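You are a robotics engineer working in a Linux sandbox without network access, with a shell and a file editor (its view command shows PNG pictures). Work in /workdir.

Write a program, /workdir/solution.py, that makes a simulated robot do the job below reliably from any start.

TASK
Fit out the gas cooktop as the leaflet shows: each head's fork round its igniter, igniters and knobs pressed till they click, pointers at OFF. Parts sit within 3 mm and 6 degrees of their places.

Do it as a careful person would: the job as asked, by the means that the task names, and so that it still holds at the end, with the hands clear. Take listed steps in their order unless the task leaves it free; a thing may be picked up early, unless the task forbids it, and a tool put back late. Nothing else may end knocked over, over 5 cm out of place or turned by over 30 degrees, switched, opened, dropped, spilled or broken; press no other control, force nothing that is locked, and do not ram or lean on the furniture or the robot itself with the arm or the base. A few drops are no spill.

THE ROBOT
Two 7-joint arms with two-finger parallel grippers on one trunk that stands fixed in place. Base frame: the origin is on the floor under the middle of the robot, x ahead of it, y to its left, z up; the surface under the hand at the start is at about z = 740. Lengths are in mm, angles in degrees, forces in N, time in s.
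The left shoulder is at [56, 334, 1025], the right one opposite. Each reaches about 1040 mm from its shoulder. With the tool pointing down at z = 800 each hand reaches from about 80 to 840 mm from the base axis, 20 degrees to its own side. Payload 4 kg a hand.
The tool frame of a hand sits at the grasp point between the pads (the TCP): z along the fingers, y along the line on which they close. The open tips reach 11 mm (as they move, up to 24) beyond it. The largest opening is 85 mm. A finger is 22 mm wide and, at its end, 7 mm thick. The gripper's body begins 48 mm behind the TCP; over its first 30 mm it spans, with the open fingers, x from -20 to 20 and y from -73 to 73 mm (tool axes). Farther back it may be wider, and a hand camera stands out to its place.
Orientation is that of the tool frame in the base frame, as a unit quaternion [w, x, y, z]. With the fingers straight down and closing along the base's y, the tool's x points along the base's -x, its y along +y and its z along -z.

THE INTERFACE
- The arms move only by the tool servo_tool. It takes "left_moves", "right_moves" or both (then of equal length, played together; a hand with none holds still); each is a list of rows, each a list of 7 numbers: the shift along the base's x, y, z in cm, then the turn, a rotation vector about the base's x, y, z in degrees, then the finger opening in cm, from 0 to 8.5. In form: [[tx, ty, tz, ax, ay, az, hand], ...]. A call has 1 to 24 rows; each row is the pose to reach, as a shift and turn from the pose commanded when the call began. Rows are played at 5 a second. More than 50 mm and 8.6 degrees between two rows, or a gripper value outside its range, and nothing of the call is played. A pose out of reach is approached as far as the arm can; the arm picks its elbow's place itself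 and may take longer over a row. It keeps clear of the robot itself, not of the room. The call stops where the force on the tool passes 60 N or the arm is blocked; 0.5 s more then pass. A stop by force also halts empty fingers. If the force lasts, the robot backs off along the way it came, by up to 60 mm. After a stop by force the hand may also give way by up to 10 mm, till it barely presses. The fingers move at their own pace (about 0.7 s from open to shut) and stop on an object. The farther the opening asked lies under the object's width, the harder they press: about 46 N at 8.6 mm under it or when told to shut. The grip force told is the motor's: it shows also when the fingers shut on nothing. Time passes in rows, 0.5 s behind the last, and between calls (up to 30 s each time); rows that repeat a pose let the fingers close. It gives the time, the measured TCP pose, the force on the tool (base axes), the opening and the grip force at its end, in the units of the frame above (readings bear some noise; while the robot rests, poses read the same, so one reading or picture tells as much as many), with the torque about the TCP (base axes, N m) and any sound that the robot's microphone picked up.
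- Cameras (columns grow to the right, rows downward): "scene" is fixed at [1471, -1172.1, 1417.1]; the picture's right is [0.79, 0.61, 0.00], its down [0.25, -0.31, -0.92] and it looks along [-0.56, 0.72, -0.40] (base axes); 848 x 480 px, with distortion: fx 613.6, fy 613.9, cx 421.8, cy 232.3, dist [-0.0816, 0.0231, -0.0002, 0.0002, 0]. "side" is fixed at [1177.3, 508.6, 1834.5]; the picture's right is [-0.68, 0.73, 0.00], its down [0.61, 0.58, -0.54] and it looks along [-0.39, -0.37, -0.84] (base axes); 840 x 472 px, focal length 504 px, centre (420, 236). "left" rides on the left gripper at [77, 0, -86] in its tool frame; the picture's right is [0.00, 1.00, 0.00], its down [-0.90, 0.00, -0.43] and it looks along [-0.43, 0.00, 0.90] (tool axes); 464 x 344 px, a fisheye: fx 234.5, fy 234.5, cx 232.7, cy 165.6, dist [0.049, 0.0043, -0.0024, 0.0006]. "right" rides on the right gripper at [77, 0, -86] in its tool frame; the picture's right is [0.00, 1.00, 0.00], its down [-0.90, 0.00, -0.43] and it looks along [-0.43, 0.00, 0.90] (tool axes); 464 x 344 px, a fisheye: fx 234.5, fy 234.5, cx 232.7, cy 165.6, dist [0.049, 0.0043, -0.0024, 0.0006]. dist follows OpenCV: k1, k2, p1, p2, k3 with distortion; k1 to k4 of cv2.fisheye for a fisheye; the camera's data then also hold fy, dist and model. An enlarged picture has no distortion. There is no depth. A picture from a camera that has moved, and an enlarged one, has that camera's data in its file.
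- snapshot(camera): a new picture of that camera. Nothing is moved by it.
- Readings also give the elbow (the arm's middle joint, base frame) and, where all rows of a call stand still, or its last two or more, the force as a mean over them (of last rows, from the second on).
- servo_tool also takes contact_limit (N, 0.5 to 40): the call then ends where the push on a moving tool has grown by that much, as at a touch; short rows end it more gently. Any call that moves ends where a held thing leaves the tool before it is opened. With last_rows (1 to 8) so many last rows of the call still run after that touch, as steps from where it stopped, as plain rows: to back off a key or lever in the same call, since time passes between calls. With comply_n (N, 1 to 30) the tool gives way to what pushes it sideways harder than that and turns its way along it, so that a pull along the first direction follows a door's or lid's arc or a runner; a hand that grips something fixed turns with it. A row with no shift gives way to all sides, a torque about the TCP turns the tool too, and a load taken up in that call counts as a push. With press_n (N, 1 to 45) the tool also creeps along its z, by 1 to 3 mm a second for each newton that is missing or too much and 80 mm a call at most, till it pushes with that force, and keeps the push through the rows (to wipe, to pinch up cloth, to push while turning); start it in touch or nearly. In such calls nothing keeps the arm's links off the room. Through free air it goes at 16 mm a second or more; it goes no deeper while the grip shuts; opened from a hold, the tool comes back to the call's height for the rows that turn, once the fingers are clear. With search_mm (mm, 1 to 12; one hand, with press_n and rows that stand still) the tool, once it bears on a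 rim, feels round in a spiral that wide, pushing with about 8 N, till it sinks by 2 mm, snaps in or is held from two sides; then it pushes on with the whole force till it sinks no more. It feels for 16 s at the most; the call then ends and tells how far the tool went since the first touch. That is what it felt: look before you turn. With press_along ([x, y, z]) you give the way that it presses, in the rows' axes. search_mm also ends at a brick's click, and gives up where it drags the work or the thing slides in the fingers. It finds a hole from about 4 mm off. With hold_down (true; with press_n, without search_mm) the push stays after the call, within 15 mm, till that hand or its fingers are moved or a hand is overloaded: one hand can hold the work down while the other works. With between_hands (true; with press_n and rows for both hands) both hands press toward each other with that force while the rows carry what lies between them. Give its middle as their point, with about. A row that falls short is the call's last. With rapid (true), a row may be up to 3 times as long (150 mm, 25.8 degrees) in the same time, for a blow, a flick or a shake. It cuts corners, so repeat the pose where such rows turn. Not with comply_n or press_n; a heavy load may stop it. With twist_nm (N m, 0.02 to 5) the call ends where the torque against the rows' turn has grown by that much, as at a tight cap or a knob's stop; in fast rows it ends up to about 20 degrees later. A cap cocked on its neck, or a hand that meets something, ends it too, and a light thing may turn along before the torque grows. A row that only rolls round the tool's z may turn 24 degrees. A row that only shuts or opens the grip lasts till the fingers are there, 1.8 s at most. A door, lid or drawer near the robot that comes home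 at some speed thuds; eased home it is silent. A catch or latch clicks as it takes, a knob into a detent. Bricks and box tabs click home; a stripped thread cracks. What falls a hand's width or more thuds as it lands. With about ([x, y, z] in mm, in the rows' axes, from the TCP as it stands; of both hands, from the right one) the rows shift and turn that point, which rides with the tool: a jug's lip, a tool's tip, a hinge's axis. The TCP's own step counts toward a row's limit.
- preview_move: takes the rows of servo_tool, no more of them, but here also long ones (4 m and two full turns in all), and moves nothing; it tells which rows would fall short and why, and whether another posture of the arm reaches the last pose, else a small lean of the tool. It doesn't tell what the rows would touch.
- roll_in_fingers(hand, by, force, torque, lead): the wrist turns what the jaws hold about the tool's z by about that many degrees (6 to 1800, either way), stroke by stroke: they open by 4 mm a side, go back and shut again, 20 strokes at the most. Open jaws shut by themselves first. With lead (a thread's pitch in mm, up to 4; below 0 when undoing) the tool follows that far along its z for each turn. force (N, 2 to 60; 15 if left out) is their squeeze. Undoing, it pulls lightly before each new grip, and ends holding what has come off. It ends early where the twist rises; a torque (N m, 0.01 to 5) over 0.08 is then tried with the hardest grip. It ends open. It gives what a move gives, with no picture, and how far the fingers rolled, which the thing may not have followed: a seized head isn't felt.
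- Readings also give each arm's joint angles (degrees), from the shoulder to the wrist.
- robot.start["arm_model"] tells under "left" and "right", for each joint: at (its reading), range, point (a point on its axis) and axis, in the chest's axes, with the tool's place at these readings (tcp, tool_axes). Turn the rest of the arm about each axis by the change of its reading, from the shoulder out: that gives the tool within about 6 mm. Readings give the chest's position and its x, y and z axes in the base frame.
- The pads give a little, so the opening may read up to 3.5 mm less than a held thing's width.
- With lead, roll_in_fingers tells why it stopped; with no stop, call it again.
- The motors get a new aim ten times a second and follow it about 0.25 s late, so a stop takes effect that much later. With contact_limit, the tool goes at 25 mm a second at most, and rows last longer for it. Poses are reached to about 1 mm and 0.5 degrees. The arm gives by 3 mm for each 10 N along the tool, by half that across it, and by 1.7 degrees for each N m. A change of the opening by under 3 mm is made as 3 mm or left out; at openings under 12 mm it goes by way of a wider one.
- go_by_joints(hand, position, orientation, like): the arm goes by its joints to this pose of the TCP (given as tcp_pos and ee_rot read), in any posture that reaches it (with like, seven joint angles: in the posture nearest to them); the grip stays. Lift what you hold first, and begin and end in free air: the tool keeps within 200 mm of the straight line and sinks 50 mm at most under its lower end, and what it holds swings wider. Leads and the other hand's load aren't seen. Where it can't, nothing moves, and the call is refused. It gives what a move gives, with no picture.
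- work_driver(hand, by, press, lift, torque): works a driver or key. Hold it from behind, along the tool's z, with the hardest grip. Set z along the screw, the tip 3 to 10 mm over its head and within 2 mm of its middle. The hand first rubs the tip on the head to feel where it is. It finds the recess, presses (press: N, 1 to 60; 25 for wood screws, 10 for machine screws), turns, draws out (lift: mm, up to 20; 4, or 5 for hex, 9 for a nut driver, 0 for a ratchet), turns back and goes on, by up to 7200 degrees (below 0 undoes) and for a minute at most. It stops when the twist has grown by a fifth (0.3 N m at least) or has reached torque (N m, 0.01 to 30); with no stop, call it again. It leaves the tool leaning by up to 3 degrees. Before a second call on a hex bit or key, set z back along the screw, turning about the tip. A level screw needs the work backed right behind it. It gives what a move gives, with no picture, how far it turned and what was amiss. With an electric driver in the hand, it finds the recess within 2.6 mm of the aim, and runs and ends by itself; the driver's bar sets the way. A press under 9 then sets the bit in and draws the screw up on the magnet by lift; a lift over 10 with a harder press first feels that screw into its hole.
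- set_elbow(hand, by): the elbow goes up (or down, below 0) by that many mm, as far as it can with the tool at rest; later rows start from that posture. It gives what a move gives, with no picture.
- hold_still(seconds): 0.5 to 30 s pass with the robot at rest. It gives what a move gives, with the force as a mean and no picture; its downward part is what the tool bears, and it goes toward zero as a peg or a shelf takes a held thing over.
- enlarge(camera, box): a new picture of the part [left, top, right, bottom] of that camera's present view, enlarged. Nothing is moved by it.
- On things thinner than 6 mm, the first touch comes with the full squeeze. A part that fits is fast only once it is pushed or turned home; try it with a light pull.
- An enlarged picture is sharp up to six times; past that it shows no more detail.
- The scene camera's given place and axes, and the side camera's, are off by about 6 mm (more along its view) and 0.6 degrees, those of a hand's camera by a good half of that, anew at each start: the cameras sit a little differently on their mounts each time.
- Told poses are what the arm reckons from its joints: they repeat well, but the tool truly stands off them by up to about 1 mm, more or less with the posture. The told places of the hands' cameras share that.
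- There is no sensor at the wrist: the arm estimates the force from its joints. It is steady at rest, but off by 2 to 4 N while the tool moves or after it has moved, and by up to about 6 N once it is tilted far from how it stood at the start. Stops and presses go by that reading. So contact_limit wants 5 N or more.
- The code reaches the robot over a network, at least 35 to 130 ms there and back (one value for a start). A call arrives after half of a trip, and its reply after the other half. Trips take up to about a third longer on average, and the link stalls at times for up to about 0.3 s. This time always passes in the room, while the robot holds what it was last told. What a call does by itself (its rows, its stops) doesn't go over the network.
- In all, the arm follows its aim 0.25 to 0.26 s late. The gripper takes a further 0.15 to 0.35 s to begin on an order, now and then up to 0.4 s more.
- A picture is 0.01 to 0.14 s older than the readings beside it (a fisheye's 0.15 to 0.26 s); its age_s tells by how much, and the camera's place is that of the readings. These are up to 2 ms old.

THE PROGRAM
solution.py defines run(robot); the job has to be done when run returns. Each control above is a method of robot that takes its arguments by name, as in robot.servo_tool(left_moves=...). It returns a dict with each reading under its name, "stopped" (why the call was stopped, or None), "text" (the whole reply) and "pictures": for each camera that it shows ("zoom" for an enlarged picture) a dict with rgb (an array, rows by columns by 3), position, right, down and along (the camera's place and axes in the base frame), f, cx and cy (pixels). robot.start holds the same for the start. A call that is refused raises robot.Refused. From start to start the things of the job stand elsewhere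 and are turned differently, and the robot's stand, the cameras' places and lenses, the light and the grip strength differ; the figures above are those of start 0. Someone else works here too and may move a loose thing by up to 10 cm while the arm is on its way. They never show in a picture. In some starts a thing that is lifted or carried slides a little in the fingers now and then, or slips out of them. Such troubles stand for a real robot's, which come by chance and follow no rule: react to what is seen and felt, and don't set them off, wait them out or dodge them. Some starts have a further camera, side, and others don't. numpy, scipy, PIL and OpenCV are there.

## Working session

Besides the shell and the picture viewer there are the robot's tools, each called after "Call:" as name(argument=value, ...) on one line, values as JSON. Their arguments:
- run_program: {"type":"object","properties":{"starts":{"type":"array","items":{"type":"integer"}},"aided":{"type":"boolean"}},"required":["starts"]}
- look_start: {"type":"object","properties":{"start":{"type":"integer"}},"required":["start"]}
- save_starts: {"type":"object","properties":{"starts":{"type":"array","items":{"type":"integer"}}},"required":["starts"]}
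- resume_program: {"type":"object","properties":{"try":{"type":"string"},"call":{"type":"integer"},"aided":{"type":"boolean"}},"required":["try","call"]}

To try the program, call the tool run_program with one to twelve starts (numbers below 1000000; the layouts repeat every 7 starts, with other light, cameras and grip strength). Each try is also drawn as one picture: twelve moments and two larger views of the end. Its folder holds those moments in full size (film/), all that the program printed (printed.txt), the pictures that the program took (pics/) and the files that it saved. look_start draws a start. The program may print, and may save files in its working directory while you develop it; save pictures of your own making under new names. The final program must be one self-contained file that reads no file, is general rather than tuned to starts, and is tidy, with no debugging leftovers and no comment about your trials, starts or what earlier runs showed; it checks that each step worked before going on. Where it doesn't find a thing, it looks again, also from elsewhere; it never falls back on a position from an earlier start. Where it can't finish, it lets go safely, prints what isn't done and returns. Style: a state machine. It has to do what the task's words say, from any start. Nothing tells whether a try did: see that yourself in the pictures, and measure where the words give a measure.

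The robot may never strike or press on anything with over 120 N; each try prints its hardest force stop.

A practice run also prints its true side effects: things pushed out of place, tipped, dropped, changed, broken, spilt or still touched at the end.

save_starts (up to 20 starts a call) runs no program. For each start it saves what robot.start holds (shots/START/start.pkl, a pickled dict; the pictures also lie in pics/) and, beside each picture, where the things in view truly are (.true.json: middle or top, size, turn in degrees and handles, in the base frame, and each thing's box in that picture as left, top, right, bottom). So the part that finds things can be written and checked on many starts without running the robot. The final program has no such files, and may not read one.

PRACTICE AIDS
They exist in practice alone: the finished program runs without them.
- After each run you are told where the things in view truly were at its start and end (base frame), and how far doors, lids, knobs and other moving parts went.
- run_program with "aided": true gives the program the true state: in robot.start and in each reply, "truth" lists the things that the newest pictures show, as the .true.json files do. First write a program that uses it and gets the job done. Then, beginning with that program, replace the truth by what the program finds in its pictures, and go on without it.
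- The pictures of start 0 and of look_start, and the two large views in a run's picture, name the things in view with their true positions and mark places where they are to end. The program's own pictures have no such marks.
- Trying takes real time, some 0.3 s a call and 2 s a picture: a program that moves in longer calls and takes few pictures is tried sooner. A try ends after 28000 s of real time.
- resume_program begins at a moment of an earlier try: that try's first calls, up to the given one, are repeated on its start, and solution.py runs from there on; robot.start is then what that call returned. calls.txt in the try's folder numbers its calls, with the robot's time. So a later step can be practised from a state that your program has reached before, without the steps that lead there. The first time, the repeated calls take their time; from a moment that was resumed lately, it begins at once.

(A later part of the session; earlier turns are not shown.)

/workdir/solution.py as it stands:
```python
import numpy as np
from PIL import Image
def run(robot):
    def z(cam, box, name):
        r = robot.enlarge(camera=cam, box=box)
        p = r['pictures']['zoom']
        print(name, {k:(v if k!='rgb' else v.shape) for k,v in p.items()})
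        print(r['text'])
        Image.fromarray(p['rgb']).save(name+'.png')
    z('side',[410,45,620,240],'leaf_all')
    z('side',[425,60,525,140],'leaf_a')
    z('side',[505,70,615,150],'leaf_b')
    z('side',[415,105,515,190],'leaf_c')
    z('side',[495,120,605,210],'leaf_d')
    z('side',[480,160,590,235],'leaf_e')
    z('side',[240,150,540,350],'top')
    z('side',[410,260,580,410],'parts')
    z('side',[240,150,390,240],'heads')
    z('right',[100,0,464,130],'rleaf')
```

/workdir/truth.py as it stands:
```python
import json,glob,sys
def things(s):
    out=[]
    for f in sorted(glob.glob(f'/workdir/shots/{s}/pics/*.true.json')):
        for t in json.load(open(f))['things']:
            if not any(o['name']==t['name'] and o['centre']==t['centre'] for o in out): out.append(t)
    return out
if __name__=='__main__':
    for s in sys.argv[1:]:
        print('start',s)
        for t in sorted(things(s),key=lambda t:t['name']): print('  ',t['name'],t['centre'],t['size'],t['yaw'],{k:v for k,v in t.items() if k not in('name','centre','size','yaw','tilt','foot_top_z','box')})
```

Call:
run_program(starts=[6], aided=true)

```text
start 6: the program ran to its end; ended at 3 s after 10 calls; force stops 0; side effects: none; picture: runs/002_start6/film.png
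truly, at the start (base frame, mm): gas cooktop middle [692.0, -5.0, 772.0], turned 94.0 degrees; large burner head middle [781.0, -295.0, 746.0], turned 84.0 degrees; large burner cap middle [481.0, -295.0, 746.0], turned 101.0 degrees; pan grate middle [764.0, -466.0, 766.0], turned 69.0 degrees; medium burner head middle [683.0, -290.0, 746.0], turned 81.0 degrees; medium burner cap middle [639.0, 282.0, 746.0], turned 98.0 degrees; pan grate middle [466.0, -464.0, 766.0], turned 71.0 degrees; small burner head middle [583.0, -281.0, 746.0], turned 95.0 degrees; small burner cap middle [563.0, 305.0, 746.0], turned 73.0 degrees; pan grate middle [513.0, 445.0, 766.0], turned 93.0 degrees; flame ring middle [682.0, 372.0, 747.0], turned 62.0 degrees; wok ring middle [698.0, 537.0, 752.0], turned 90.0 degrees; igniter middle [785.0, 275.0, 763.0], turned 90.0 degrees; burner knob middle [896.0, 294.0, 752.0], turned 77.0 degrees; igniter middle [740.0, 275.0, 763.0], turned 90.0 degrees; burner knob middle [768.0, 405.0, 752.0], turned 119.0 degrees
truly, at the end (base frame, mm): gas cooktop middle [692.0, -5.0, 772.0], turned 94.0 degrees; large burner head middle [781.0, -295.0, 746.0], turned 84.0 degrees; large burner cap middle [481.0, -295.0, 746.0], turned 101.0 degrees; pan grate middle [764.0, -466.0, 766.0], turned 69.0 degrees; medium burner head middle [683.0, -290.0, 746.0], turned 81.0 degrees; medium burner cap middle [639.0, 282.0, 746.0], turned 98.0 degrees; pan grate middle [466.0, -464.0, 766.0], turned 71.0 degrees; small burner head middle [583.0, -281.0, 746.0], turned 95.0 degrees; small burner cap middle [563.0, 305.0, 746.0], turned 73.0 degrees; pan grate middle [513.0, 445.0, 766.0], turned 93.0 degrees; flame ring middle [682.0, 372.0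, 747.0], turned 62.0 degrees; wok ring middle [698.0, 537.0, 752.0], turned 90.0 degrees; igniter middle [785.0, 275.0, 763.0], turned 90.0 degrees; burner knob middle [896.0, 294.0, 752.0], turned 77.0 degrees; igniter middle [740.0, 275.0, 763.0], turned 90.0 degrees; burner knob middle [768.0, 405.0, 752.0], turned 119.0 degrees
an f, cx and cy of its own
leaf_b {'position': array([1362.9,  667.1, 1567.5]), 'right': array([-0.6586,  0.7525,  0.    ]), 'down': array([ 0.4825,  0.4223, -0.7674]), 'along': array([-0.5774, -0.5054, -0.6412]), 'f': 3405.7, 'cx': -406.0, 'cy': 979.4, 'age_s': 0.099, 'rgb': (472, 840, 3)}
5.90 times; it has an f, cx and cy of its own
leaf_c {'position': array([1362.9,  667.1, 1567.5]), 'right': array([-0.6586,  0.7525,  0.    ]), 'down': array([ 0.4825,  0.4223, -0.7674]), 'along': array([-0.5774, -0.5054, -0.6412]), 'f': 3205.4, 'cx': 170.1, 'cy': 727.4, 'age_s': 0.113, 'rgb': (472, 840, 3)}
5.55 times; it has an f, cx and cy of its own
leaf_d {'position': array([1362.9,  667.1, 1567.5]), 'right': array([-0.6586,  0.7525,  0.    ]), 'down': array([ 0.4825,  0.4223, -0.7674]), 'along': array([-0.5774, -0.5054, -0.6412]), 'f': 3027.3, 'cx': -261.8, 'cy': 608.4, 'age_s': 0.105, 'rgb': (472, 840, 3)}
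5.24 times; it has an f, cx and cy of its own
leaf_e {'position': array([1362.9,  667.1, 1567.5]), 'right': array([-0.6586,  0.7525,  0.    ]), 'down': array([ 0.4825,  0.4223, -0.7674]), 'along': array([-0.5774, -0.5054, -0.6412]), 'f': 3632.8, 'cx': -303.7, 'cy': 478.3, 'age_s': 0.086, 'rgb': (472, 840, 3)}
6.29 times; it has an f, cx and cy of its own
top {'position': array([1362.9,  667.1, 1567.5]), 'right': array([-0.6586,  0.7525,  0.    ]), 'down': array([ 0.4825,  0.4223, -0.7674]), 'along': array([-0.5774, -0.5054, -0.6412]), 'f': 1362.3, 'cx': 490.8, 'cy': 203.0, 'age_s': 0.114, 'rgb': (472, 840, 3)}
2.36 times; it has an f, cx and cy of its own
parts {'position': array([1362.9,  667.1, 1567.5]), 'right': array([-0.6586,  0.7525,  0.    ]), 'down': array([ 0.4825,  0.4223, -0.7674]), 'along': array([-0.5774, -0.5054, -0.6412]), 'f': 1816.4, 'cx': 184.0, 'cy': -75.5, 'age_s': 0.115, 'rgb': (472, 840, 3)}
3.15 times; it has an f, cx and cy of its own
heads {'position': array([1362.9,  667.1, 1567.5]), 'right': array([-0.6586,  0.7525,  0.    ]), 'down': array([ 0.4825,  0.4223, -0.7674]), 'along': array([-0.5774, -0.5054, -0.6412]), 'f': 3027.3, 'cx': 970.7, 'cy': 451.0, 'age_s': 0.116, 'rgb': (472, 840, 3)}
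5.24 times; it has an f, cx and cy of its own
rleaf {'position': array([ 367.6, -120.2, 1172.8]), 'right': array([-0.0012,  1.    , -0.0039]), 'down': array([0.9033, 0.0029, 0.429 ]), 'along': array([ 0.429 , -0.003 , -0.9033]), 'f': 160.7, 'cx': 119.2, 'cy': 344.4, 'age_s': 0.177, 'rgb': (464, 464, 3)}
0.69 times; it has an f, cx and cy of its own
```

```bash
cd /workdir; ls -R runs/002_start6; cat runs/002_start6/calls.txt
```

```text
runs/002_start6:
calls.txt
film
film.png
heads.png
leaf_a.png
leaf_all.png
leaf_b.png
leaf_c.png
leaf_d.png
leaf_e.png
parts.png
pics
printed.txt
rleaf.png
solution.py
top.png

runs/002_start6/film:
00_0s.png
01_0s.png
02_0s.png
03_0s.png
04_0s.png
05_0s.png
06_3s.png
07_3s.png
08_3s.png
09_3s.png
10_3s.png
11_3s.png

runs/002_start6/pics:
000_left.json
000_left.png
000_right.json
000_right.png
000_scene.json
000_scene.png
000_side.json
000_side.png
001_zoom.json
001_zoom.png
002_zoom.json
002_zoom.png
003_zoom.json
003_zoom.png
004_zoom.json
004_zoom.png
005_zoom.json
005_zoom.png
006_zoom.json
006_zoom.png
007_zoom.json
007_zoom.png
008_zoom.json
008_zoom.png
009_zoom.json
009_zoom.png
010_zoom.json
010_zoom.png
1 0.1 s enlarge
2 0.3 s enlarge
3 0.6 s enlarge
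4 0.9 s enlarge
5 1.2 s enlarge
6 1.5 s enlarge
7 1.9 s enlarge
8 2.1 s enlarge
9 2.5 s enlarge
10 2.7 s enlarge
```

View /workdir/runs/002_start6/film.png

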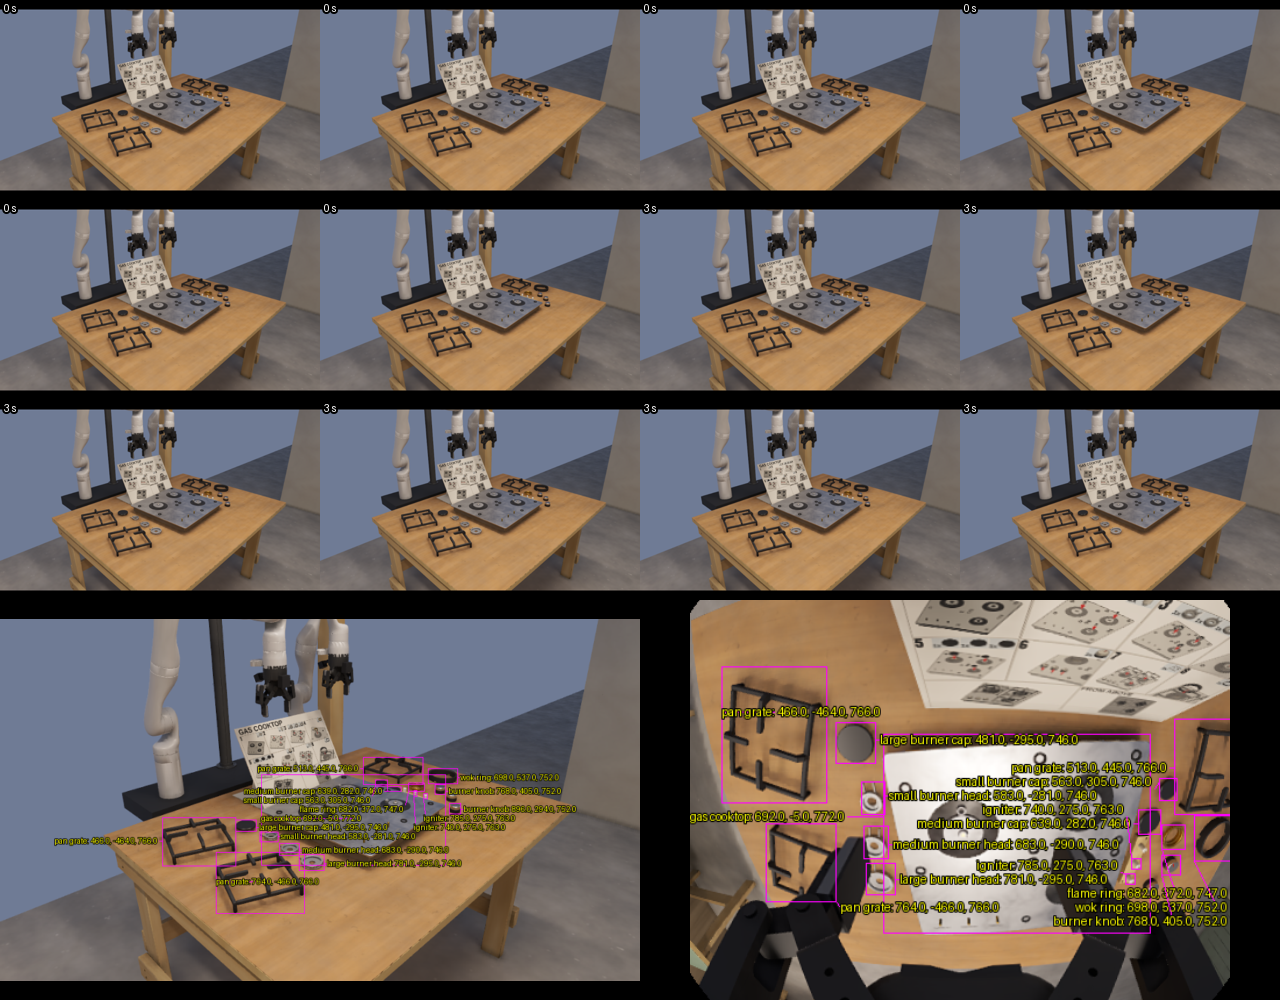

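```bash
cd /workdir; cat > mont.py <<'E'
import sys, numpy as np
from PIL import Image
def mont(files,out,cols=2,scale=1.0):
    ims=[Image.open(f).convert('RGB') if isinstance(f,str) else Image.fromarray(f) for f in files]
    ims=[i.resize((int(i.width*scale),int(i.height*scale)),Image.LANCZOS) if scale!=1 else i for i in ims]
    w=max(i.width for i in ims);h=max(i.height for i in ims)
    rows=(len(ims)+cols-1)//cols
    M=Image.new('RGB',(w*cols,h*rows))
    for k,i in enumerate(ims): M.paste(i,((k%cols)*w,(k//cols)*h))
    M.save(out)
if __name__=='__main__':
    mont(sys.argv[4:],sys.argv[1],int(sys.argv[2]),float(sys.argv[3]))
E
R=runs/002_start6; python3 mont.py v/a.png 2 1 $R/leaf_a.png $R/leaf_b.png $R/leaf_c.png $R/leaf_d.png $R/leaf_e.png $R/leaf_all.png; python3 mont.py v/b.png 2 1 $R/top.png $R/parts.png $R/heads.png $R/rleaf.png
```

```text
(no output)
```

View /workdir/v/a.png

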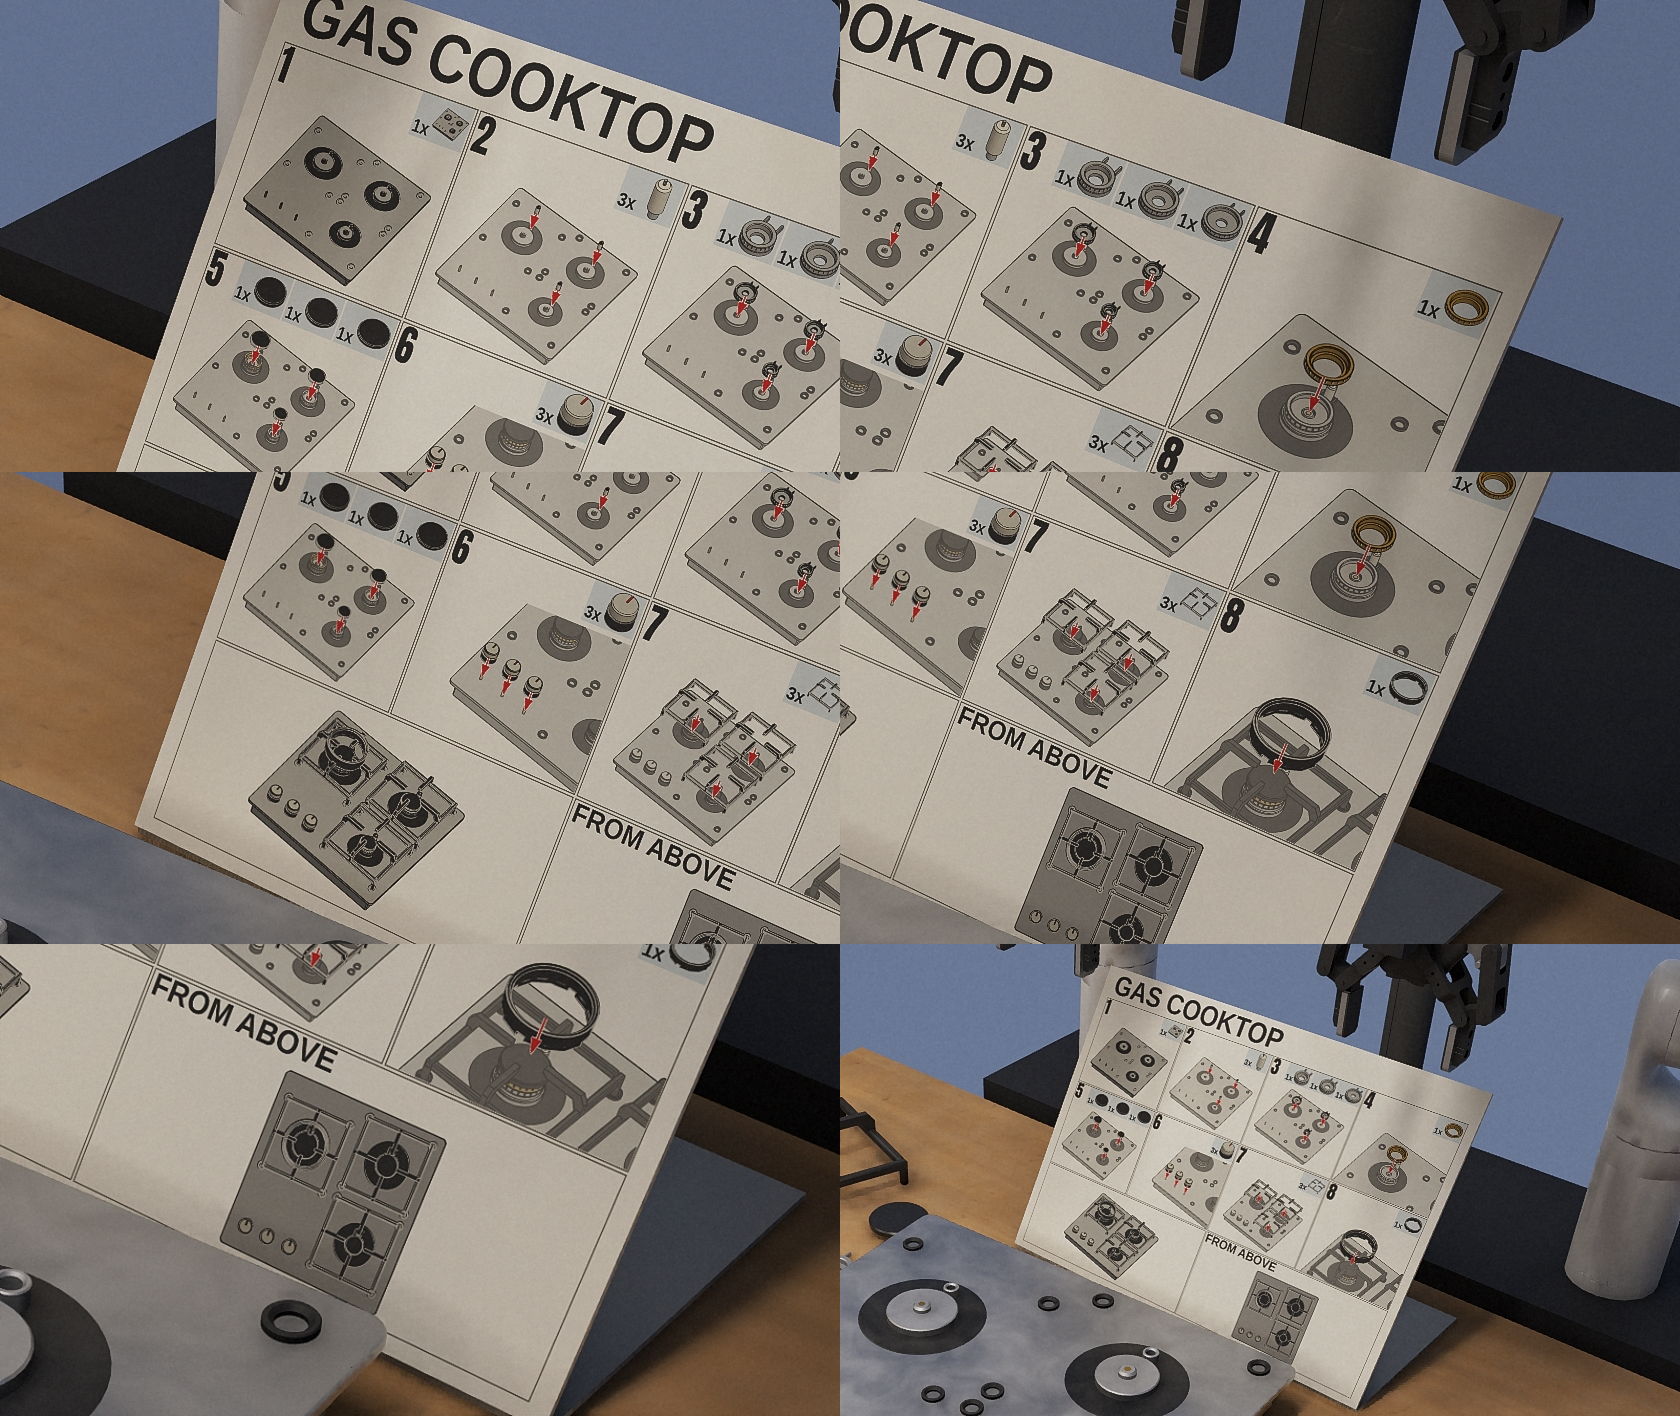

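View /workdir/v/b.png

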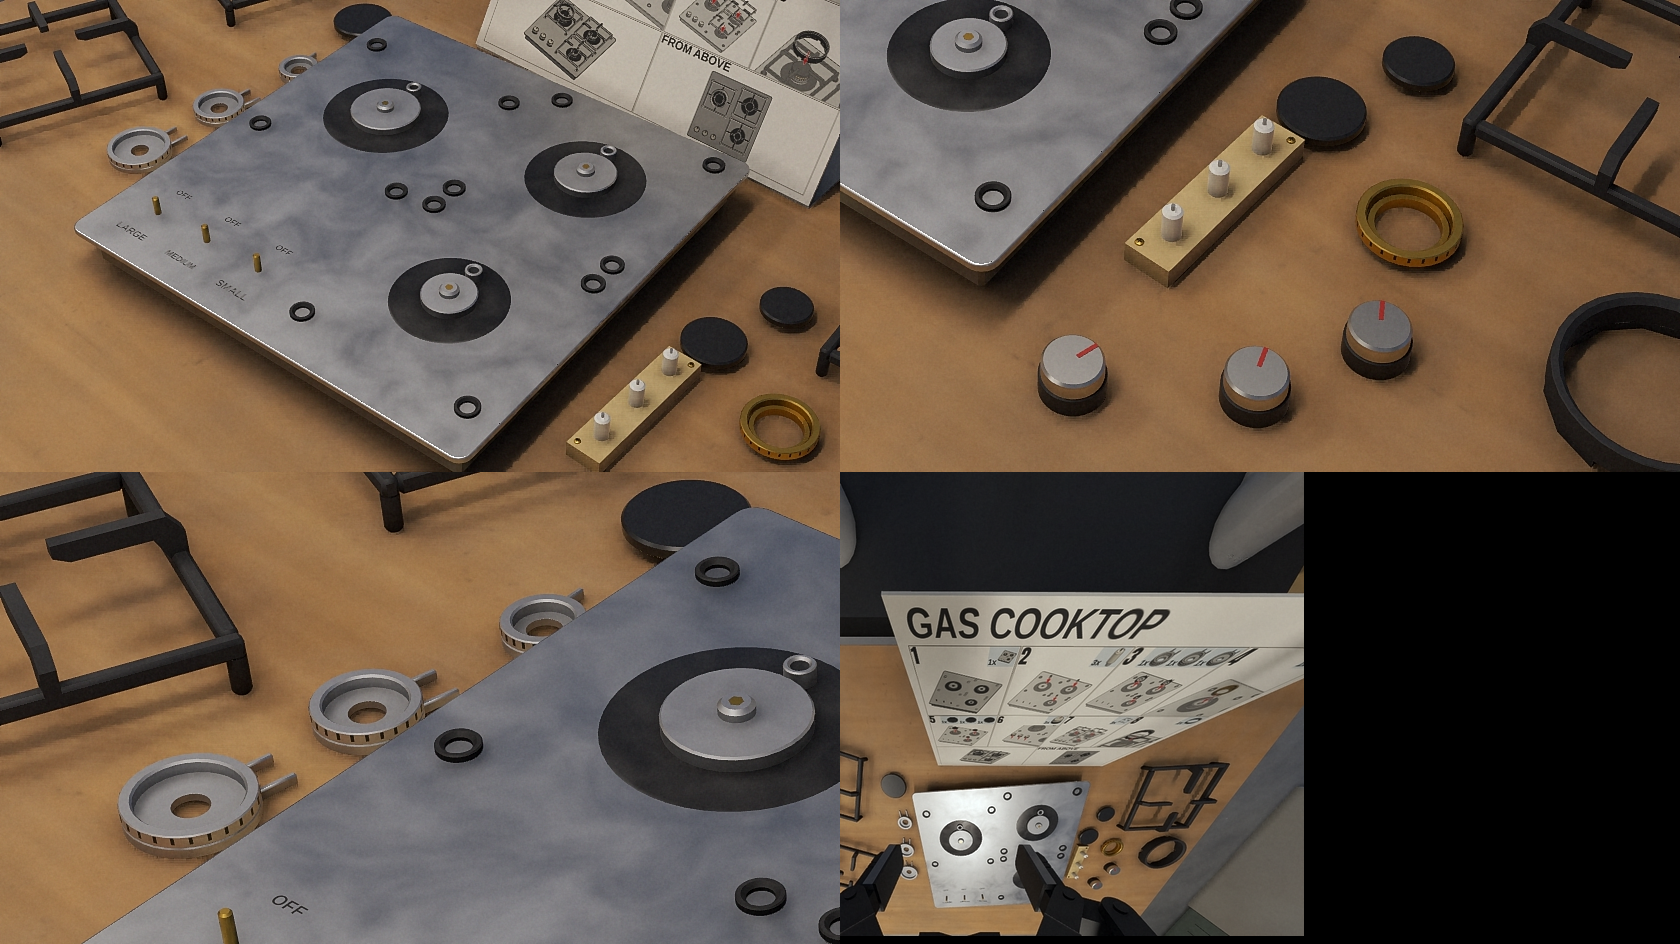

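```bash
cd /workdir; cat > geo.py <<'E'
import numpy as np, cv2, pickle, json
from scipy.spatial.transform import Rotation as Rot
def cam_of(p):
    R=np.array([p['right'],p['down'],p['along']],float)
    u,_,vt=np.linalg.svd(R); R=u@vt
    return R,np.array(p['position'],float)
def project(p,X):
    R,c=cam_of(p); q=(np.atleast_2d(X)-c)@R.T
    f=p['f']; fy=p.get('fy',f)
    if p.get('model')=='fisheye':
        r=np.hypot(q[:,0],q[:,1]); th=np.arctan2(r,q[:,2]); k=p['dist']
        d=th*(1+k[0]*th**2+k[1]*th**4+k[2]*th**6+k[3]*th**8)
        x=q[:,0]/np.maximum(r,1e-9)*d; y=q[:,1]/np.maximum(r,1e-9)*d
    else:
        x=q[:,0]/q[:,2]; y=q[:,1]/q[:,2]
        if p.get('model')=='radial':
            k=p['dist']; r2=x*x+y*y; s=1+k[0]*r2+k[1]*r2**2+k[4]*r2**3
            x,y=x*s+2*k[2]*x*y+k[3]*(r2+2*x*x), y*s+k[2]*(r2+2*y*y)+2*k[3]*x*y
    return np.stack([f*x+p['cx'],fy*y+p['cy']],1)
def ray(p,uv):
    R,c=cam_of(p); uv=np.atleast_2d(np.array(uv,float))
    f=p['f']; fy=p.get('fy',f)
    K=np.array([[f,0,p['cx']],[0,fy,p['cy']],[0,0,1.]])
    if p.get('model')=='fisheye':
        n=cv2.fisheye.undistortPoints(uv[:,None],K,np.array(p['dist'],float))[:,0]
    elif p.get('model')=='radial':
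        n=cv2.undistortPoints(uv[:,None],K,np.array(p['dist'],float))[:,0]
    else: n=(uv-[p['cx'],p['cy']])/[f,fy]
    d=np.c_[n,np.ones(len(n))]@R
    return c,d/np.linalg.norm(d,axis=1,keepdims=True)
def onz(p,uv,z):
    c,d=ray(p,uv); return c+d*((z-c[2])/d[:,2])[:,None]
def loadpic(stem):
    from PIL import Image
    p=json.load(open(stem+'.json')); p['rgb']=np.array(Image.open(stem+'.png').convert('RGB')); return p
def tri(obs):
    A=np.zeros((3,3));b=np.zeros(3)
    for p,uv in obs:
        c,d=ray(p,uv); d=d[0]; M=np.eye(3)-np.outer(d,d); A+=M; b+=M@c
    return np.linalg.solve(A,b)
def ortho(p,x0,x1,y0,y1,z,res):
    xs=np.arange(x0,x1,res); ys=np.arange(y0,y1,res)
    X,Y=np.meshgrid(xs,ys,indexing='ij')
    uv=project(p,np.c_[X.ravel(),Y.ravel(),np.full(X.size,z)]).astype(np.float32)
    return cv2.remap(p['rgb'],uv[:,0].reshape(X.shape),uv[:,1].reshape(X.shape),cv2.INTER_LINEAR)
E
python3 -c "
from geo import *
p=loadpic('runs/002_start6/pics/007_zoom')
c=np.array([692,-5]); a=np.radians(94); Rz=np.array([[np.cos(a),-np.sin(a)],[np.sin(a),np.cos(a)]])
for z in (775,780):
  print(z)
  for n,uv in dict(c0=(376,44),c1=(260,122),c2=(508,102),c3=(395,190),c4=(562,99),c5=(454,187),c6=(433,203),c7=(713,164),c8=(612,264),c9=(593,283),c10=(302,311),c11=(467,406),L=(385,116),M=(585,179),S=(449,300),k1=(157,214),k2=(206,242),k3=(258,271),A=(73,229),B=(461,463)).items():
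    X=onz(p,uv,z)[0]; print(n,X.round(0),(Rz.T@(X[:2]-c)).round(1))
a=loadpic('runs/002_start6/pics/001_zoom'); b=loadpic('runs/002_start6/pics/010_zoom')
print(tri([(a,(277,22)),(b,(43,121))]), tri([(a,(176,302)),(b,(99,291))]), tri([(a,(548,464)),(b,(265,292))]))
print(onz(a,[(176,302),(548,464),(617,378)],740))
"

```

```text
775
c0 [ 532. -221.  775.] [-204.2  174.5]
c1 [ 705. -208.  775.] [-203.9    1.4]
c2 [520. -48. 775.] [-30.8 174.6]
c3 [693. -36. 775.] [-31.   1.]
c4 [481. -11. 775.] [  9.  211.4]
c5 [654.   2. 775.] [ 9.5 37.2]
c6 [684.   3. 775.] [8.5 7.7]
c7 [469. 162. 775.] [182.1 211.1]
c8 [642. 175. 775.] [183.   37.2]
c9 [672. 177. 775.] [183.3   7.5]
c10 [857.  17. 775.] [  10.1 -166.4]
c11 [845. 189. 775.] [ 183.1 -165.9]
L [ 617. -124.  775.] [-113.1   82.7]
M [566.  85. 775.] [ 98.9 119.8]
S [767.  99. 775.] [ 98.9 -82.5]
k1 [ 858. -173.  775.] [-179.3 -154.2]
k2 [ 854. -110.  775.] [-116.4 -154.2]
k3 [849. -48. 775.] [ -53.6 -153.4]
A [ 920. -213.  775.] [-223.2 -213.3]
B [889. 223. 775.] [ 213.8 -212.5]
780
c0 [ 537. -215.  780.] [-199.   168.9]
c1 [ 709. -203.  780.] [-198.6   -3.1]
c2 [525. -43. 780.] [-26.7 169. ]
c3 [697. -32. 780.] [-26.8  -3.5]
c4 [486.  -6. 780.] [ 12.9 205.5]
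c5 [659.   6. 780.] [13.3 32.4]
c6 [688.   7. 780.] [12.4  3.1]
c7 [474. 165. 780.] [184.8 205.2]
c8 [647. 178. 780.] [185.8  32.4]
c9 [676. 180. 780.] [186.    2.9]
c10 [860.  21. 780.] [  13.9 -169.9]
c11 [848. 192. 780.] [ 185.8 -169.4]
L [ 622. -119.  780.] [-108.4   77.7]
M [571.  89. 780.] [102.2 114.5]
S [771. 103. 780.] [102.2 -86.5]
k1 [ 862. -168.  780.] [-174.2 -157.8]
k2 [ 857. -106.  780.] [-111.8 -157.7]
k3 [852. -43. 780.] [ -49.3 -157. ]
A [ 923. -207.  780.] [-217.8 -216.5]
B [892. 226. 780.] [ 216.4 -215.7]
[ 271.16251103 -173.96757756 1000.6383509 ] [ 422.04343795 -175.1577829   736.6583479 ] [416.45043256 261.79691692 742.05592523]
[[ 426.22390623 -172.79411152  740.        ]
 [ 402.13496926  264.86127346  740.        ]
 [ 239.30311662  248.46005195  740.        ]]
```

```bash
cd /workdir; cat > kin.py <<'E'
import numpy as np, pickle
from scipy.spatial.transform import Rotation as Rot
from scipy.optimize import least_squares
class Arm:
    def __init__(s,m,chest):
        s.at=np.radians(m['at']); s.rng=np.radians(m['range']); s.P=np.array(m['point'])+chest; s.A=np.array(m['axis']); s.A/=np.linalg.norm(s.A,axis=1,keepdims=True)
        s.tcp=np.array(m['tcp'])+chest; s.R=np.array(m['tool_axes']).T
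    def fk(s,q,pts=False):
        R=np.eye(3); t=np.zeros(3); out=[]
        for i in range(7):
            out.append(R@s.P[i]+t)
            Ri=Rot.from_rotvec(s.A[i]*(q[i]-s.at[i])).as_matrix()
            t=t+R@(s.P[i]-Ri@s.P[i]); R=R@Ri
        return (R@s.tcp+t,R@s.R,out) if pts else (R@s.tcp+t,R@s.R)
    def ik(s,p,R,q0=None):
        q0=s.at if q0 is None else q0
        def f(q):
            a,B=s.fk(q); return np.r_[a-p,300*Rot.from_matrix(B@R.T).as_rotvec(),0.5*(q-q0)]
        r=least_squares(f,np.clip(q0,s.rng[:,0]+1e-3,s.rng[:,1]-1e-3),bounds=(s.rng[:,0],s.rng[:,1]))
        return r.x,np.linalg.norm(r.fun[:6])
if __name__=='__main__':
    for st in range(14):
        d=pickle.load(open(f'shots/{st}/start.pkl','rb'))
        for h in('left','right'):
            a=Arm(d['arm_model'][h],np.array(d['chest position']))
            print(st,h,a.P[1],np.linalg.norm(a.P[3]-a.P[1]).round(1),np.linalg.norm(a.P[5]-a.P[3]).round(1),np.linalg.norm(a.tcp-a.P[5]).round(1),np.degrees(a.at).round(0))
E
python3 kin.py; python3 -c "
from truth import *
import pickle
for s in range(7,14):
    d=pickle.load(open(f'shots/{s}/start.pkl','rb')); print(s,list(d['pictures']),[ (t['centre'],t['yaw']) for t in things(s) if t['name']=='gas cooktop'])
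"
```

```text
0 left [  56.1  333.5 1024.8] 420.9 314.4 309.5 [-46.  30. -82.  85.  30.  90. 145.]
0 right [  59.3 -335.5 1024.8] 420.8 314.4 309.5 [ -8.  18. -45.  83.  13.  84. 143.]
1 left [  58.2  335.  1024.6] 420.8 314.4 309.5 [-21.  13. -32.  84.   7.  85. 169.]
1 right [  59.8 -335.4 1024.6] 420.8 314.4 309.5 [ -3.  18. -40.  81.  12.  85. 143.]
2 left [  59.3  335.4 1024.7] 420.8 314.5 309.5 [ -9.  19. -25.  87.   8.  76. 162.]
2 right [  59.3 -335.2 1024.7] 420.8 314.5 309.5 [ -9.  18. -45.  86.  13.  81. 143.]
3 left [  56.4  334.1 1024.9] 420.8 314.4 309.5 [-43.  23. -70.  83.  22.  88. 154.]
3 right [  58.8 -335.1 1024.9] 420.8 314.4 309.5 [-13.  30. -49.  78.  22.  82. 144.]
4 left [  61.9  335.2 1024.6] 420.8 314.5 309.5 [  22.   23.   39.   90.  -15.   72. -161.]
4 right [  60.5 -335.1 1024.6] 420.8 314.4 309.5 [  7.  20. -31.  79.  10.  84. 143.]
5 left [  56.4  334.2 1024.8] 420.9 314.4 309.5 [-40.  30. -72.  90.  29.  81. 145.]
5 right [  59.2 -335.2 1024.8] 420.8 314.4 309.5 [ -7.  32. -45.  80.  23.  77. 142.]
6 left [  58.9  335.2 1024.9] 420.8 314.5 309.5 [-11.  10. -35.  89.   6.  83. 155.]
6 right [  60.6 -335.4 1024.9] 420.8 314.5 309.5 [  8.  20. -31.  77.  10.  85. 142.]
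7 left [  55.6  333.2 1024.9] 420.8 314.4 309.5 [ -53.    5.   -2.   91.    0.   84. -129.]
7 right [  58.9 -335.3 1024.9] 420.8 314.4 309.5 [-11.  31. -48.  79.  23.  80. 143.]
8 left [  58.6  335.1 1024.9] 420.8 314.4 309.5 [-16.   9. -39.  91.   6.  82. 156.]
8 right [  59.8 -335.5 1024.9] 420.8 314.5 309.5 [ -2.  20. -41.  83.  13.  82. 141.]
9 left [  57.1  334.5 1024.7] 420.8 314.3 309.5 [-32.  26. -64.  82.  23.  87. 149.]
9 right [  59.1 -335.3 1024.7] 420.8 314.4 309.5 [-10.  30. -47.  78.  22.  81. 144.]
10 left [  56.7  334.4 1024.7] 420.8 314.4 309.5 [-38.  24. -66.  82.  22.  88. 153.]
10 right [  59.4 -335.2 1024.7] 420.8 314.5 309.5 [ -6.  32. -45.  75.  22.  82. 142.]
11 left [  56.6  334.1 1024.7] 420.9 314.4 309.5 [ -42.   36. -102.   90.   35.   97.  123.]
11 right [  59.7 -335.3 1024.7] 420.8 314.4 309.5 [ -6.  31. -42.  79.  21.  77. 143.]
12 left [  59.3  335.3 1024.6] 420.7 314.4 309.5 [ -7.  19. -25.  82.   8.  81. 162.]
12 right [  61.6 -335.1 1024.6] 420.8 314.4 309.5 [ 17.  23. -23.  79.   9.  79. 140.]
13 left [  55.8  333.6 1024.9] 420.7 314.4 309.5 [ -50.    5.    2.   95.   -0.   79. -128.]
13 right [  60.2 -335.3 1024.9] 420.8 314.4 309.5 [  3.  34. -39.  70.  20.  83. 141.]
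7 ['scene', 'right', 'left', 'side'] [([657.0, -15.0, 772.0], 88.0)]
8 ['scene', 'right', 'left', 'side'] [([655.0, 12.0, 772.0], 90.0)]
9 ['scene', 'right', 'left', 'side'] [([666.0, -10.0, 772.0], 90.0)]
10 ['scene', 'right', 'left', 'side'] [([678.0, -9.0, 772.0], 85.0)]
11 ['scene', 'right', 'left', 'side'] [([689.0, -4.0, 772.0], 94.0)]
12 ['scene', 'right', 'left', 'side'] [([689.0, -13.0, 772.0], 89.0)]
13 ['scene', 'right', 'left', 'side'] [([692.0, -5.0, 772.0], 94.0)]
```

```bash
cd /workdir; cat > lib0.py <<'E'
import numpy as np, cv2, time, pickle
from scipy.spatial.transform import Rotation as Rot
def tool(head,tilt):
    h,t=np.radians([head,tilt])
    z=np.array([np.sin(t)*np.cos(h),np.sin(t)*np.sin(h),-np.cos(t)]); x=np.array([np.cos(t)*np.cos(h),np.cos(t)*np.sin(h),np.sin(t)])
    return np.stack([x,np.cross(z,x),z],1)
def cam_of(p):
    R=np.array([p['right'],p['down'],p['along']],float)
    u,_,vt=np.linalg.svd(R); return u@vt,np.array(p['position'],float)
def fish(q):
    k=[0.049,0.0043,-0.0024,0.0006]
    r=np.hypot(q[:,0],q[:,1]); th=np.arctan2(r,q[:,2])
    d=th*(1+k[0]*th**2+k[1]*th**4+k[2]*th**6+k[3]*th**8)/np.maximum(r,1e-9)
    return np.c_[234.5*q[:,0]*d+232.7,234.5*q[:,1]*d+165.6]
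class Rig:
    def __init__(s,robot):
        s.r=robot; s.last=robot.start; s.open={'left':8.5,'right':8.5}; s.n=0; s.log=[]
    def pose(s,h):
        q=s.last[h+'_ee_rot']; return np.array(s.last[h+'_tcp_pos']),Rot.from_quat([q[1],q[2],q[3],q[0]]).as_matrix()
    def call(s,h,rows,verbose=False,**kw):
        t=time.time()
        r=s.r.servo_tool(**{h+'_moves':[[float(v) for v in row] for row in rows]},**kw); s.last=r
        print('servo',h,len(rows),kw,'t',r['t'],'pos',r[h+'_tcp_pos'],'F',r[h+'_ft_force'],'M',r[h+'_moment'],'w',r[h+'_gripper_width'],r[h+'_grip_force'],'q',r[h+'_joint angles'],'stop',r['stopped'],list(r.get('pictures',{})),'real %.1f'%(time.time()-t))
        if verbose: print(r['text'], list(r))
        return r
    def roll(s,h,deg):
        n=int(np.ceil(abs(deg)/20)); z=s.pose(h)[1][:,2]
        s.call(h,[[0,0,0,*(z*deg*(i+1)/n),s.open[h]] for i in range(n)])
    def goto(s,h,p,R,step=40,**kw):
        p0,R0=s.pose(h); d=np.array(p,float)-p0; w=Rot.from_matrix(R@R0.T).as_rotvec(degrees=True)
        n=int(max(1,np.ceil(np.linalg.norm(d)/step),np.ceil(np.linalg.norm(w)/8)))
        while n>0:
            m=min(n,23)
            rows=[[*(d*(i+1)/n/10),*(w*(i+1)/n),s.open[h]] for i in range(m)]
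            if m==n and 'contact_limit' not in kw: rows.append(rows[-1])
            r=s.call(h,rows,**kw); d=d*(1-m/n); w=w*(1-m/n); n-=m
        p1,R1=s.pose(h); print('   err',(p1-p).round(2),Rot.from_matrix(R1@R.T).as_rotvec(degrees=True).round(2))
        return r
    def grip(s,h,mm):
        s.open[h]=mm/10; return s.call(h,[[0,0,0,0,0,0,mm/10]])
    def flip(s,h):
        p,R=s.pose(h); s.goto(h,[p[0]+60,p[1],max(p[2],1080)],R)
        q7=s.last[h+'_joint angles'][6]; sg=1 if h=='left' else -1
        s.roll(h,-180*sg*np.sign(q7))
    def cam(s,h):
        p,R=s.pose(h); Rc=np.array([[0,1,0],[-0.902,0,-0.4316],[-0.4316,0,0.902]])@R.T
        return Rc,p+R@np.array([77,0,-85.5])
    def zoom(s,h,X,rad,name=None):
        Rc,c=s.cam(h); q=Rc@(np.array(X,float)-c); uv=fish(q[None])[0]; r=234.5*rad/np.linalg.norm(q)
        box=[int(max(0,uv[0]-r)),int(max(0,uv[1]-r)),int(min(464,uv[0]+r)),int(min(344,uv[1]+r))]
        t=time.time(); o=s.r.enlarge(camera=h,box=box); p=o['pictures']['zoom']
        print('zoom',name,box,p['f'],p['cx'],p['cy'],p['rgb'].shape,'real %.1f'%(time.time()-t))
        p=dict(p); p['tcp']=s.pose(h); p['hand']=h; p['name']=name; s.log.append(p); return p
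    def view(s,h,X,head,tilt,dist):
        R=tool(head,tilt); a=R@np.array([-0.28,0,0.96]); c=np.array(X,float)-a*dist
        s.goto(h,c-R@np.array([77,0,-85.5]),R)
    def save(s): pickle.dump(s.log,open('log.pkl','wb'))
def truth(robot):
    out={}
    for t in robot.start['truth']['things'] if isinstance(robot.start['truth'],dict) else robot.start['truth']:
        out.setdefault(t['name'],[]).append(t)
    return out
E
cat lib0.py > solution.py; cat >> solution.py <<'E'
def run(robot):
    print(str(robot.start['truth'])[:600])
    g=Rig(robot)
    c=np.array([655,12.]); 
    def W(x,y,z): return np.array([c[0]-y,c[1]+x,z])
    try:
        g.flip('left'); g.flip('right')
        p,R=g.pose('right'); g.goto('right',[520,-420,1050],tool(0,0))
        h='left'
        g.view(h,[740,275,765],0,25,260); g.zoom(h,[740,275,765],70,'rack'); g.zoom(h,[693,380,747],45,'flame'); g.zoom(h,[786,337,760],35,'knob')
        g.view(h,[693,380,750],0,-25,220); g.zoom(h,[693,380,747],45,'flame2'); g.zoom(h,[608,322,746],40,'cap');
        g.view(h,[664,495,750],0,20,260); g.zoom(h,[664,495,752],75,'wok')
        g.view(h,[664,495,750],0,-25,260); g.zoom(h,[664,495,752],75,'wok2')
        g.view(h,[450,458,780],0,16,330); g.zoom(h,[450,458,780],125,'grate')
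        g.view(h,W(100,120,780),-20,16,300); g.zoom(h,W(100,120,780),130,'medium'); g.zoom(h,W(100,130,780),50,'medium_z')
        g.view(h,W(100,-85,780),-20,25,300); g.zoom(h,W(100,-85,780),130,'small'); g.zoom(h,W(100,-75,780),50,'small_z')
        g.goto(h,[520,420,1050],tool(0,0))
        h='right'
        g.view(h,[682,-275,746],0,16,220); g.zoom(h,[682,-275,746],50,'mhead'); g.zoom(h,[581,-260,746],45,'shead'); g.zoom(h,[805,-306,746],55,'lhead')
        g.view(h,W(-115,-155,780),15,30,260); g.zoom(h,W(-115,-155,780),95,'spindles'); g.zoom(h,W(-115,-155,790),20,'spindle')
        g.view(h,W(-110,85,780),15,16,300); g.zoom(h,W(-110,85,780),130,'large'); g.zoom(h,W(-110,95,780),55,'large_z')
        g.view(h,W(0,0,780),15,25,420)
    finally: g.save()
E
```

```text
(no output)
```

Call:
run_program(starts=[1], aided=true)

```text
start 1: the program ran to its end; ended at 42 s after 36 calls; force stops 0; side effects: none; picture: runs/003_start1/film.png
truly, at the start (base frame, mm): gas cooktop middle [655.0, 12.0, 772.0], turned 90.0 degrees; large burner head middle [805.0, -306.0, 746.0], turned 78.0 degrees; large burner cap middle [412.0, -279.0, 746.0], turned 80.0 degrees; pan grate middle [769.0, -488.0, 766.0], turned 79.0 degrees; medium burner head middle [682.0, -275.0, 746.0], turned 87.0 degrees; medium burner cap middle [608.0, 322.0, 746.0], turned 74.0 degrees; pan grate middle [478.0, -460.0, 766.0], turned 98.0 degrees; small burner head middle [581.0, -260.0, 746.0], turned 95.0 degrees; small burner cap middle [514.0, 290.0, 746.0], turned 106.0 degrees; pan grate middle [450.0, 458.0, 766.0], turned 90.0 degrees; flame ring middle [693.0, 380.0, 747.0], turned 97.0 degrees; wok ring middle [664.0, 495.0, 752.0], turned 85.0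 degrees; igniter middle [785.0, 275.0, 763.0], turned 90.0 degrees; burner knob middle [909.0, 331.0, 752.0], turned 88.0 degrees; igniter middle [740.0, 275.0, 763.0], turned 90.0 degrees; burner knob middle [786.0, 337.0, 752.0], turned 92.0 degrees
truly, at the end (base frame, mm): gas cooktop middle [655.0, 12.0, 772.0], turned 90.0 degrees; large burner head middle [805.0, -306.0, 746.0], turned 78.0 degrees; large burner cap middle [412.0, -279.0, 746.0], turned 80.0 degrees; pan grate middle [769.0, -488.0, 766.0], turned 79.0 degrees; medium burner head middle [682.0, -275.0, 746.0], turned 87.0 degrees; medium burner cap middle [608.0, 322.0, 746.0], turned 74.0 degrees; pan grate middle [478.0, -460.0, 766.0], turned 98.0 degrees; small burner head middle [581.0, -260.0, 746.0], turned 95.0 degrees; small burner cap middle [514.0, 290.0, 746.0], turned 106.0 degrees; pan grate middle [450.0, 458.0, 766.0], turned 90.0 degrees; flame ring middle [693.0, 380.0, 747.0], turned 97.0 degrees; wok ring middle [664.0, 495.0, 752.0], turned 85.0 degrees; igniter middle [785.0, 275.0, 763.0], turned 90.0 degrees; burner knob middle [909.0, 331.0, 752.0], turned 88.0 degrees; igniter middle [740.0, 275.0, 763.0], turned 90.0 degrees; burner knob middle [786.0, 337.0, 752.0], turned 92.0 degrees
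0.8, 52.5, 117.2, -8.7, 49.4, 32.4] stop None [] real 1.7
   err [ 0.25 -0.3   0.22] [ 0.05  0.13 -0.34]
zoom grate [143, 38, 321, 216] 533.7 233.8 337.6 (464, 464, 3) real 0.7
servo left 10 {} t 28.6 pos [488.4, 130.5, 977.0] F [0.0, -0.2, -0.7] M [0.05, -0.09, 0.06] w 85.1 0.0 q [49.1, 16.5, 29.6, 104.9, -10.6, 44.8, 4.7] stop None [] real 1.8
   err [-0.47  1.71  0.42] [ 0.08 -0.24  0.13]
zoom medium [132, 25, 335, 228] 451.3 229.8 327.7 (464, 464, 3) real 0.5
zoom medium_z [198, 95, 275, 173] 1348.9 208.9 420.8 (464, 464, 3) real 0.5
servo left 6 {} t 30.7 pos [664.9, 138.9, 965.9] F [-0.5, -1.6, -0.1] M [0.07, -0.23, 0.27] w 85.1 0.2 q [30.6, 32.6, 22.7, 84.2, -21.9, 42.2, 19.4] stop None [] real 1.0
   err [-0.64 -0.2  -0.59] [0.11 0.35 0.07]
zoom small [130, 24, 334, 227] 448.0 233.6 329.5 (464, 464, 3) real 0.9
zoom small_z [195, 93, 274, 172] 1328.4 221.2 426.7 (464, 464, 3) real 0.5
servo left 10 {} t 33.5 pos [520.1, 420.0, 1051.0] F [1.2, -0.7, 0.5] M [0.17, 0.09, 0.1] w 85.1 0.1 q [11.6, 24.1, 35.8, 78.5, -14.2, 81.9, 23.9] stop None [] real 1.6
   err [0.1 0.  1. ] [-0.23  0.    0.  ]
servo right 8 {} t 35.7 pos [632.8, -274.6, 861.9] F [1.4, 0.3, 2.3] M [-0.26, 0.13, -0.08] w 85.1 0.1 q [37.3, 45.1, 52.3, 95.2, -50.6, 46.5, 34.2] stop None [] real 1.3
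   err [ 0.25  0.4  -0.69] [ 0.1  -0.1   0.13]
zoom mhead [180, 74, 286, 181] 962.7 230.2 399.4 (464, 464, 3) real 0.6
zoom shead [174, 185, 261, 272] 1135.2 312.5 -94.2 (464, 464, 3) real 0.7
zoom lhead [214, 0, 316, 56] 880.3 82.0 831.1 (464, 464, 3) real 0.5
servo right 6 {} t 37.8 pos [726.7, -125.2, 920.8] F [1.2, 1.2, 1.1] M [-0.29, 0.12, -0.16] w 85.1 0.1 q [43.0, 46.5, 47.6, 81.1, -52.9, 41.5, 34.8] stop None [] real 1.1
   err [-0.53 -0.02  0.79] [-0.42  0.13  0.24]
zoom spindles [146, 41, 317, 212] 560.4 235.3 342.7 (464, 464, 3) real 0.6
zoom spindle [213, 105, 251, 143] 1730.9 237.3 543.7 (464, 464, 3) real 0.5
servo right 7 {} t 39.9 pos [522.5, -111.2, 976.4] F [1.7, 0.0, 2.0] M [-0.13, 0.26, -0.09] w 85.1 0.0 q [68.7, 29.8, 62.9, 98.5, -34.0, 53.9, 19.0] stop None [] real 1.0
   err [-0.08 -0.5  -0.18] [ 0.26 -0.19 -0.12]
zoom large [131, 26, 334, 229] 452.2 232.4 325.3 (464, 464, 3) real 0.6
zoom large_z [187, 92, 273, 178] 1217.4 246.7 397.9 (464, 464, 3) real 0.5
servo right 5 {} t 41.5 pos [561.2, -12.5, 1084.8] F [1.2, -0.2, 2.2] M [-0.24, 0.27, 0.03] w 85.1 0.1 q [75.0, 32.2, 66.7, 78.0, -31.1, 63.6, 4.2] stop None [] real 0.8
   err [ 0.35  0.73 -0.29] [-0.02  0.2  -0.18]
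```

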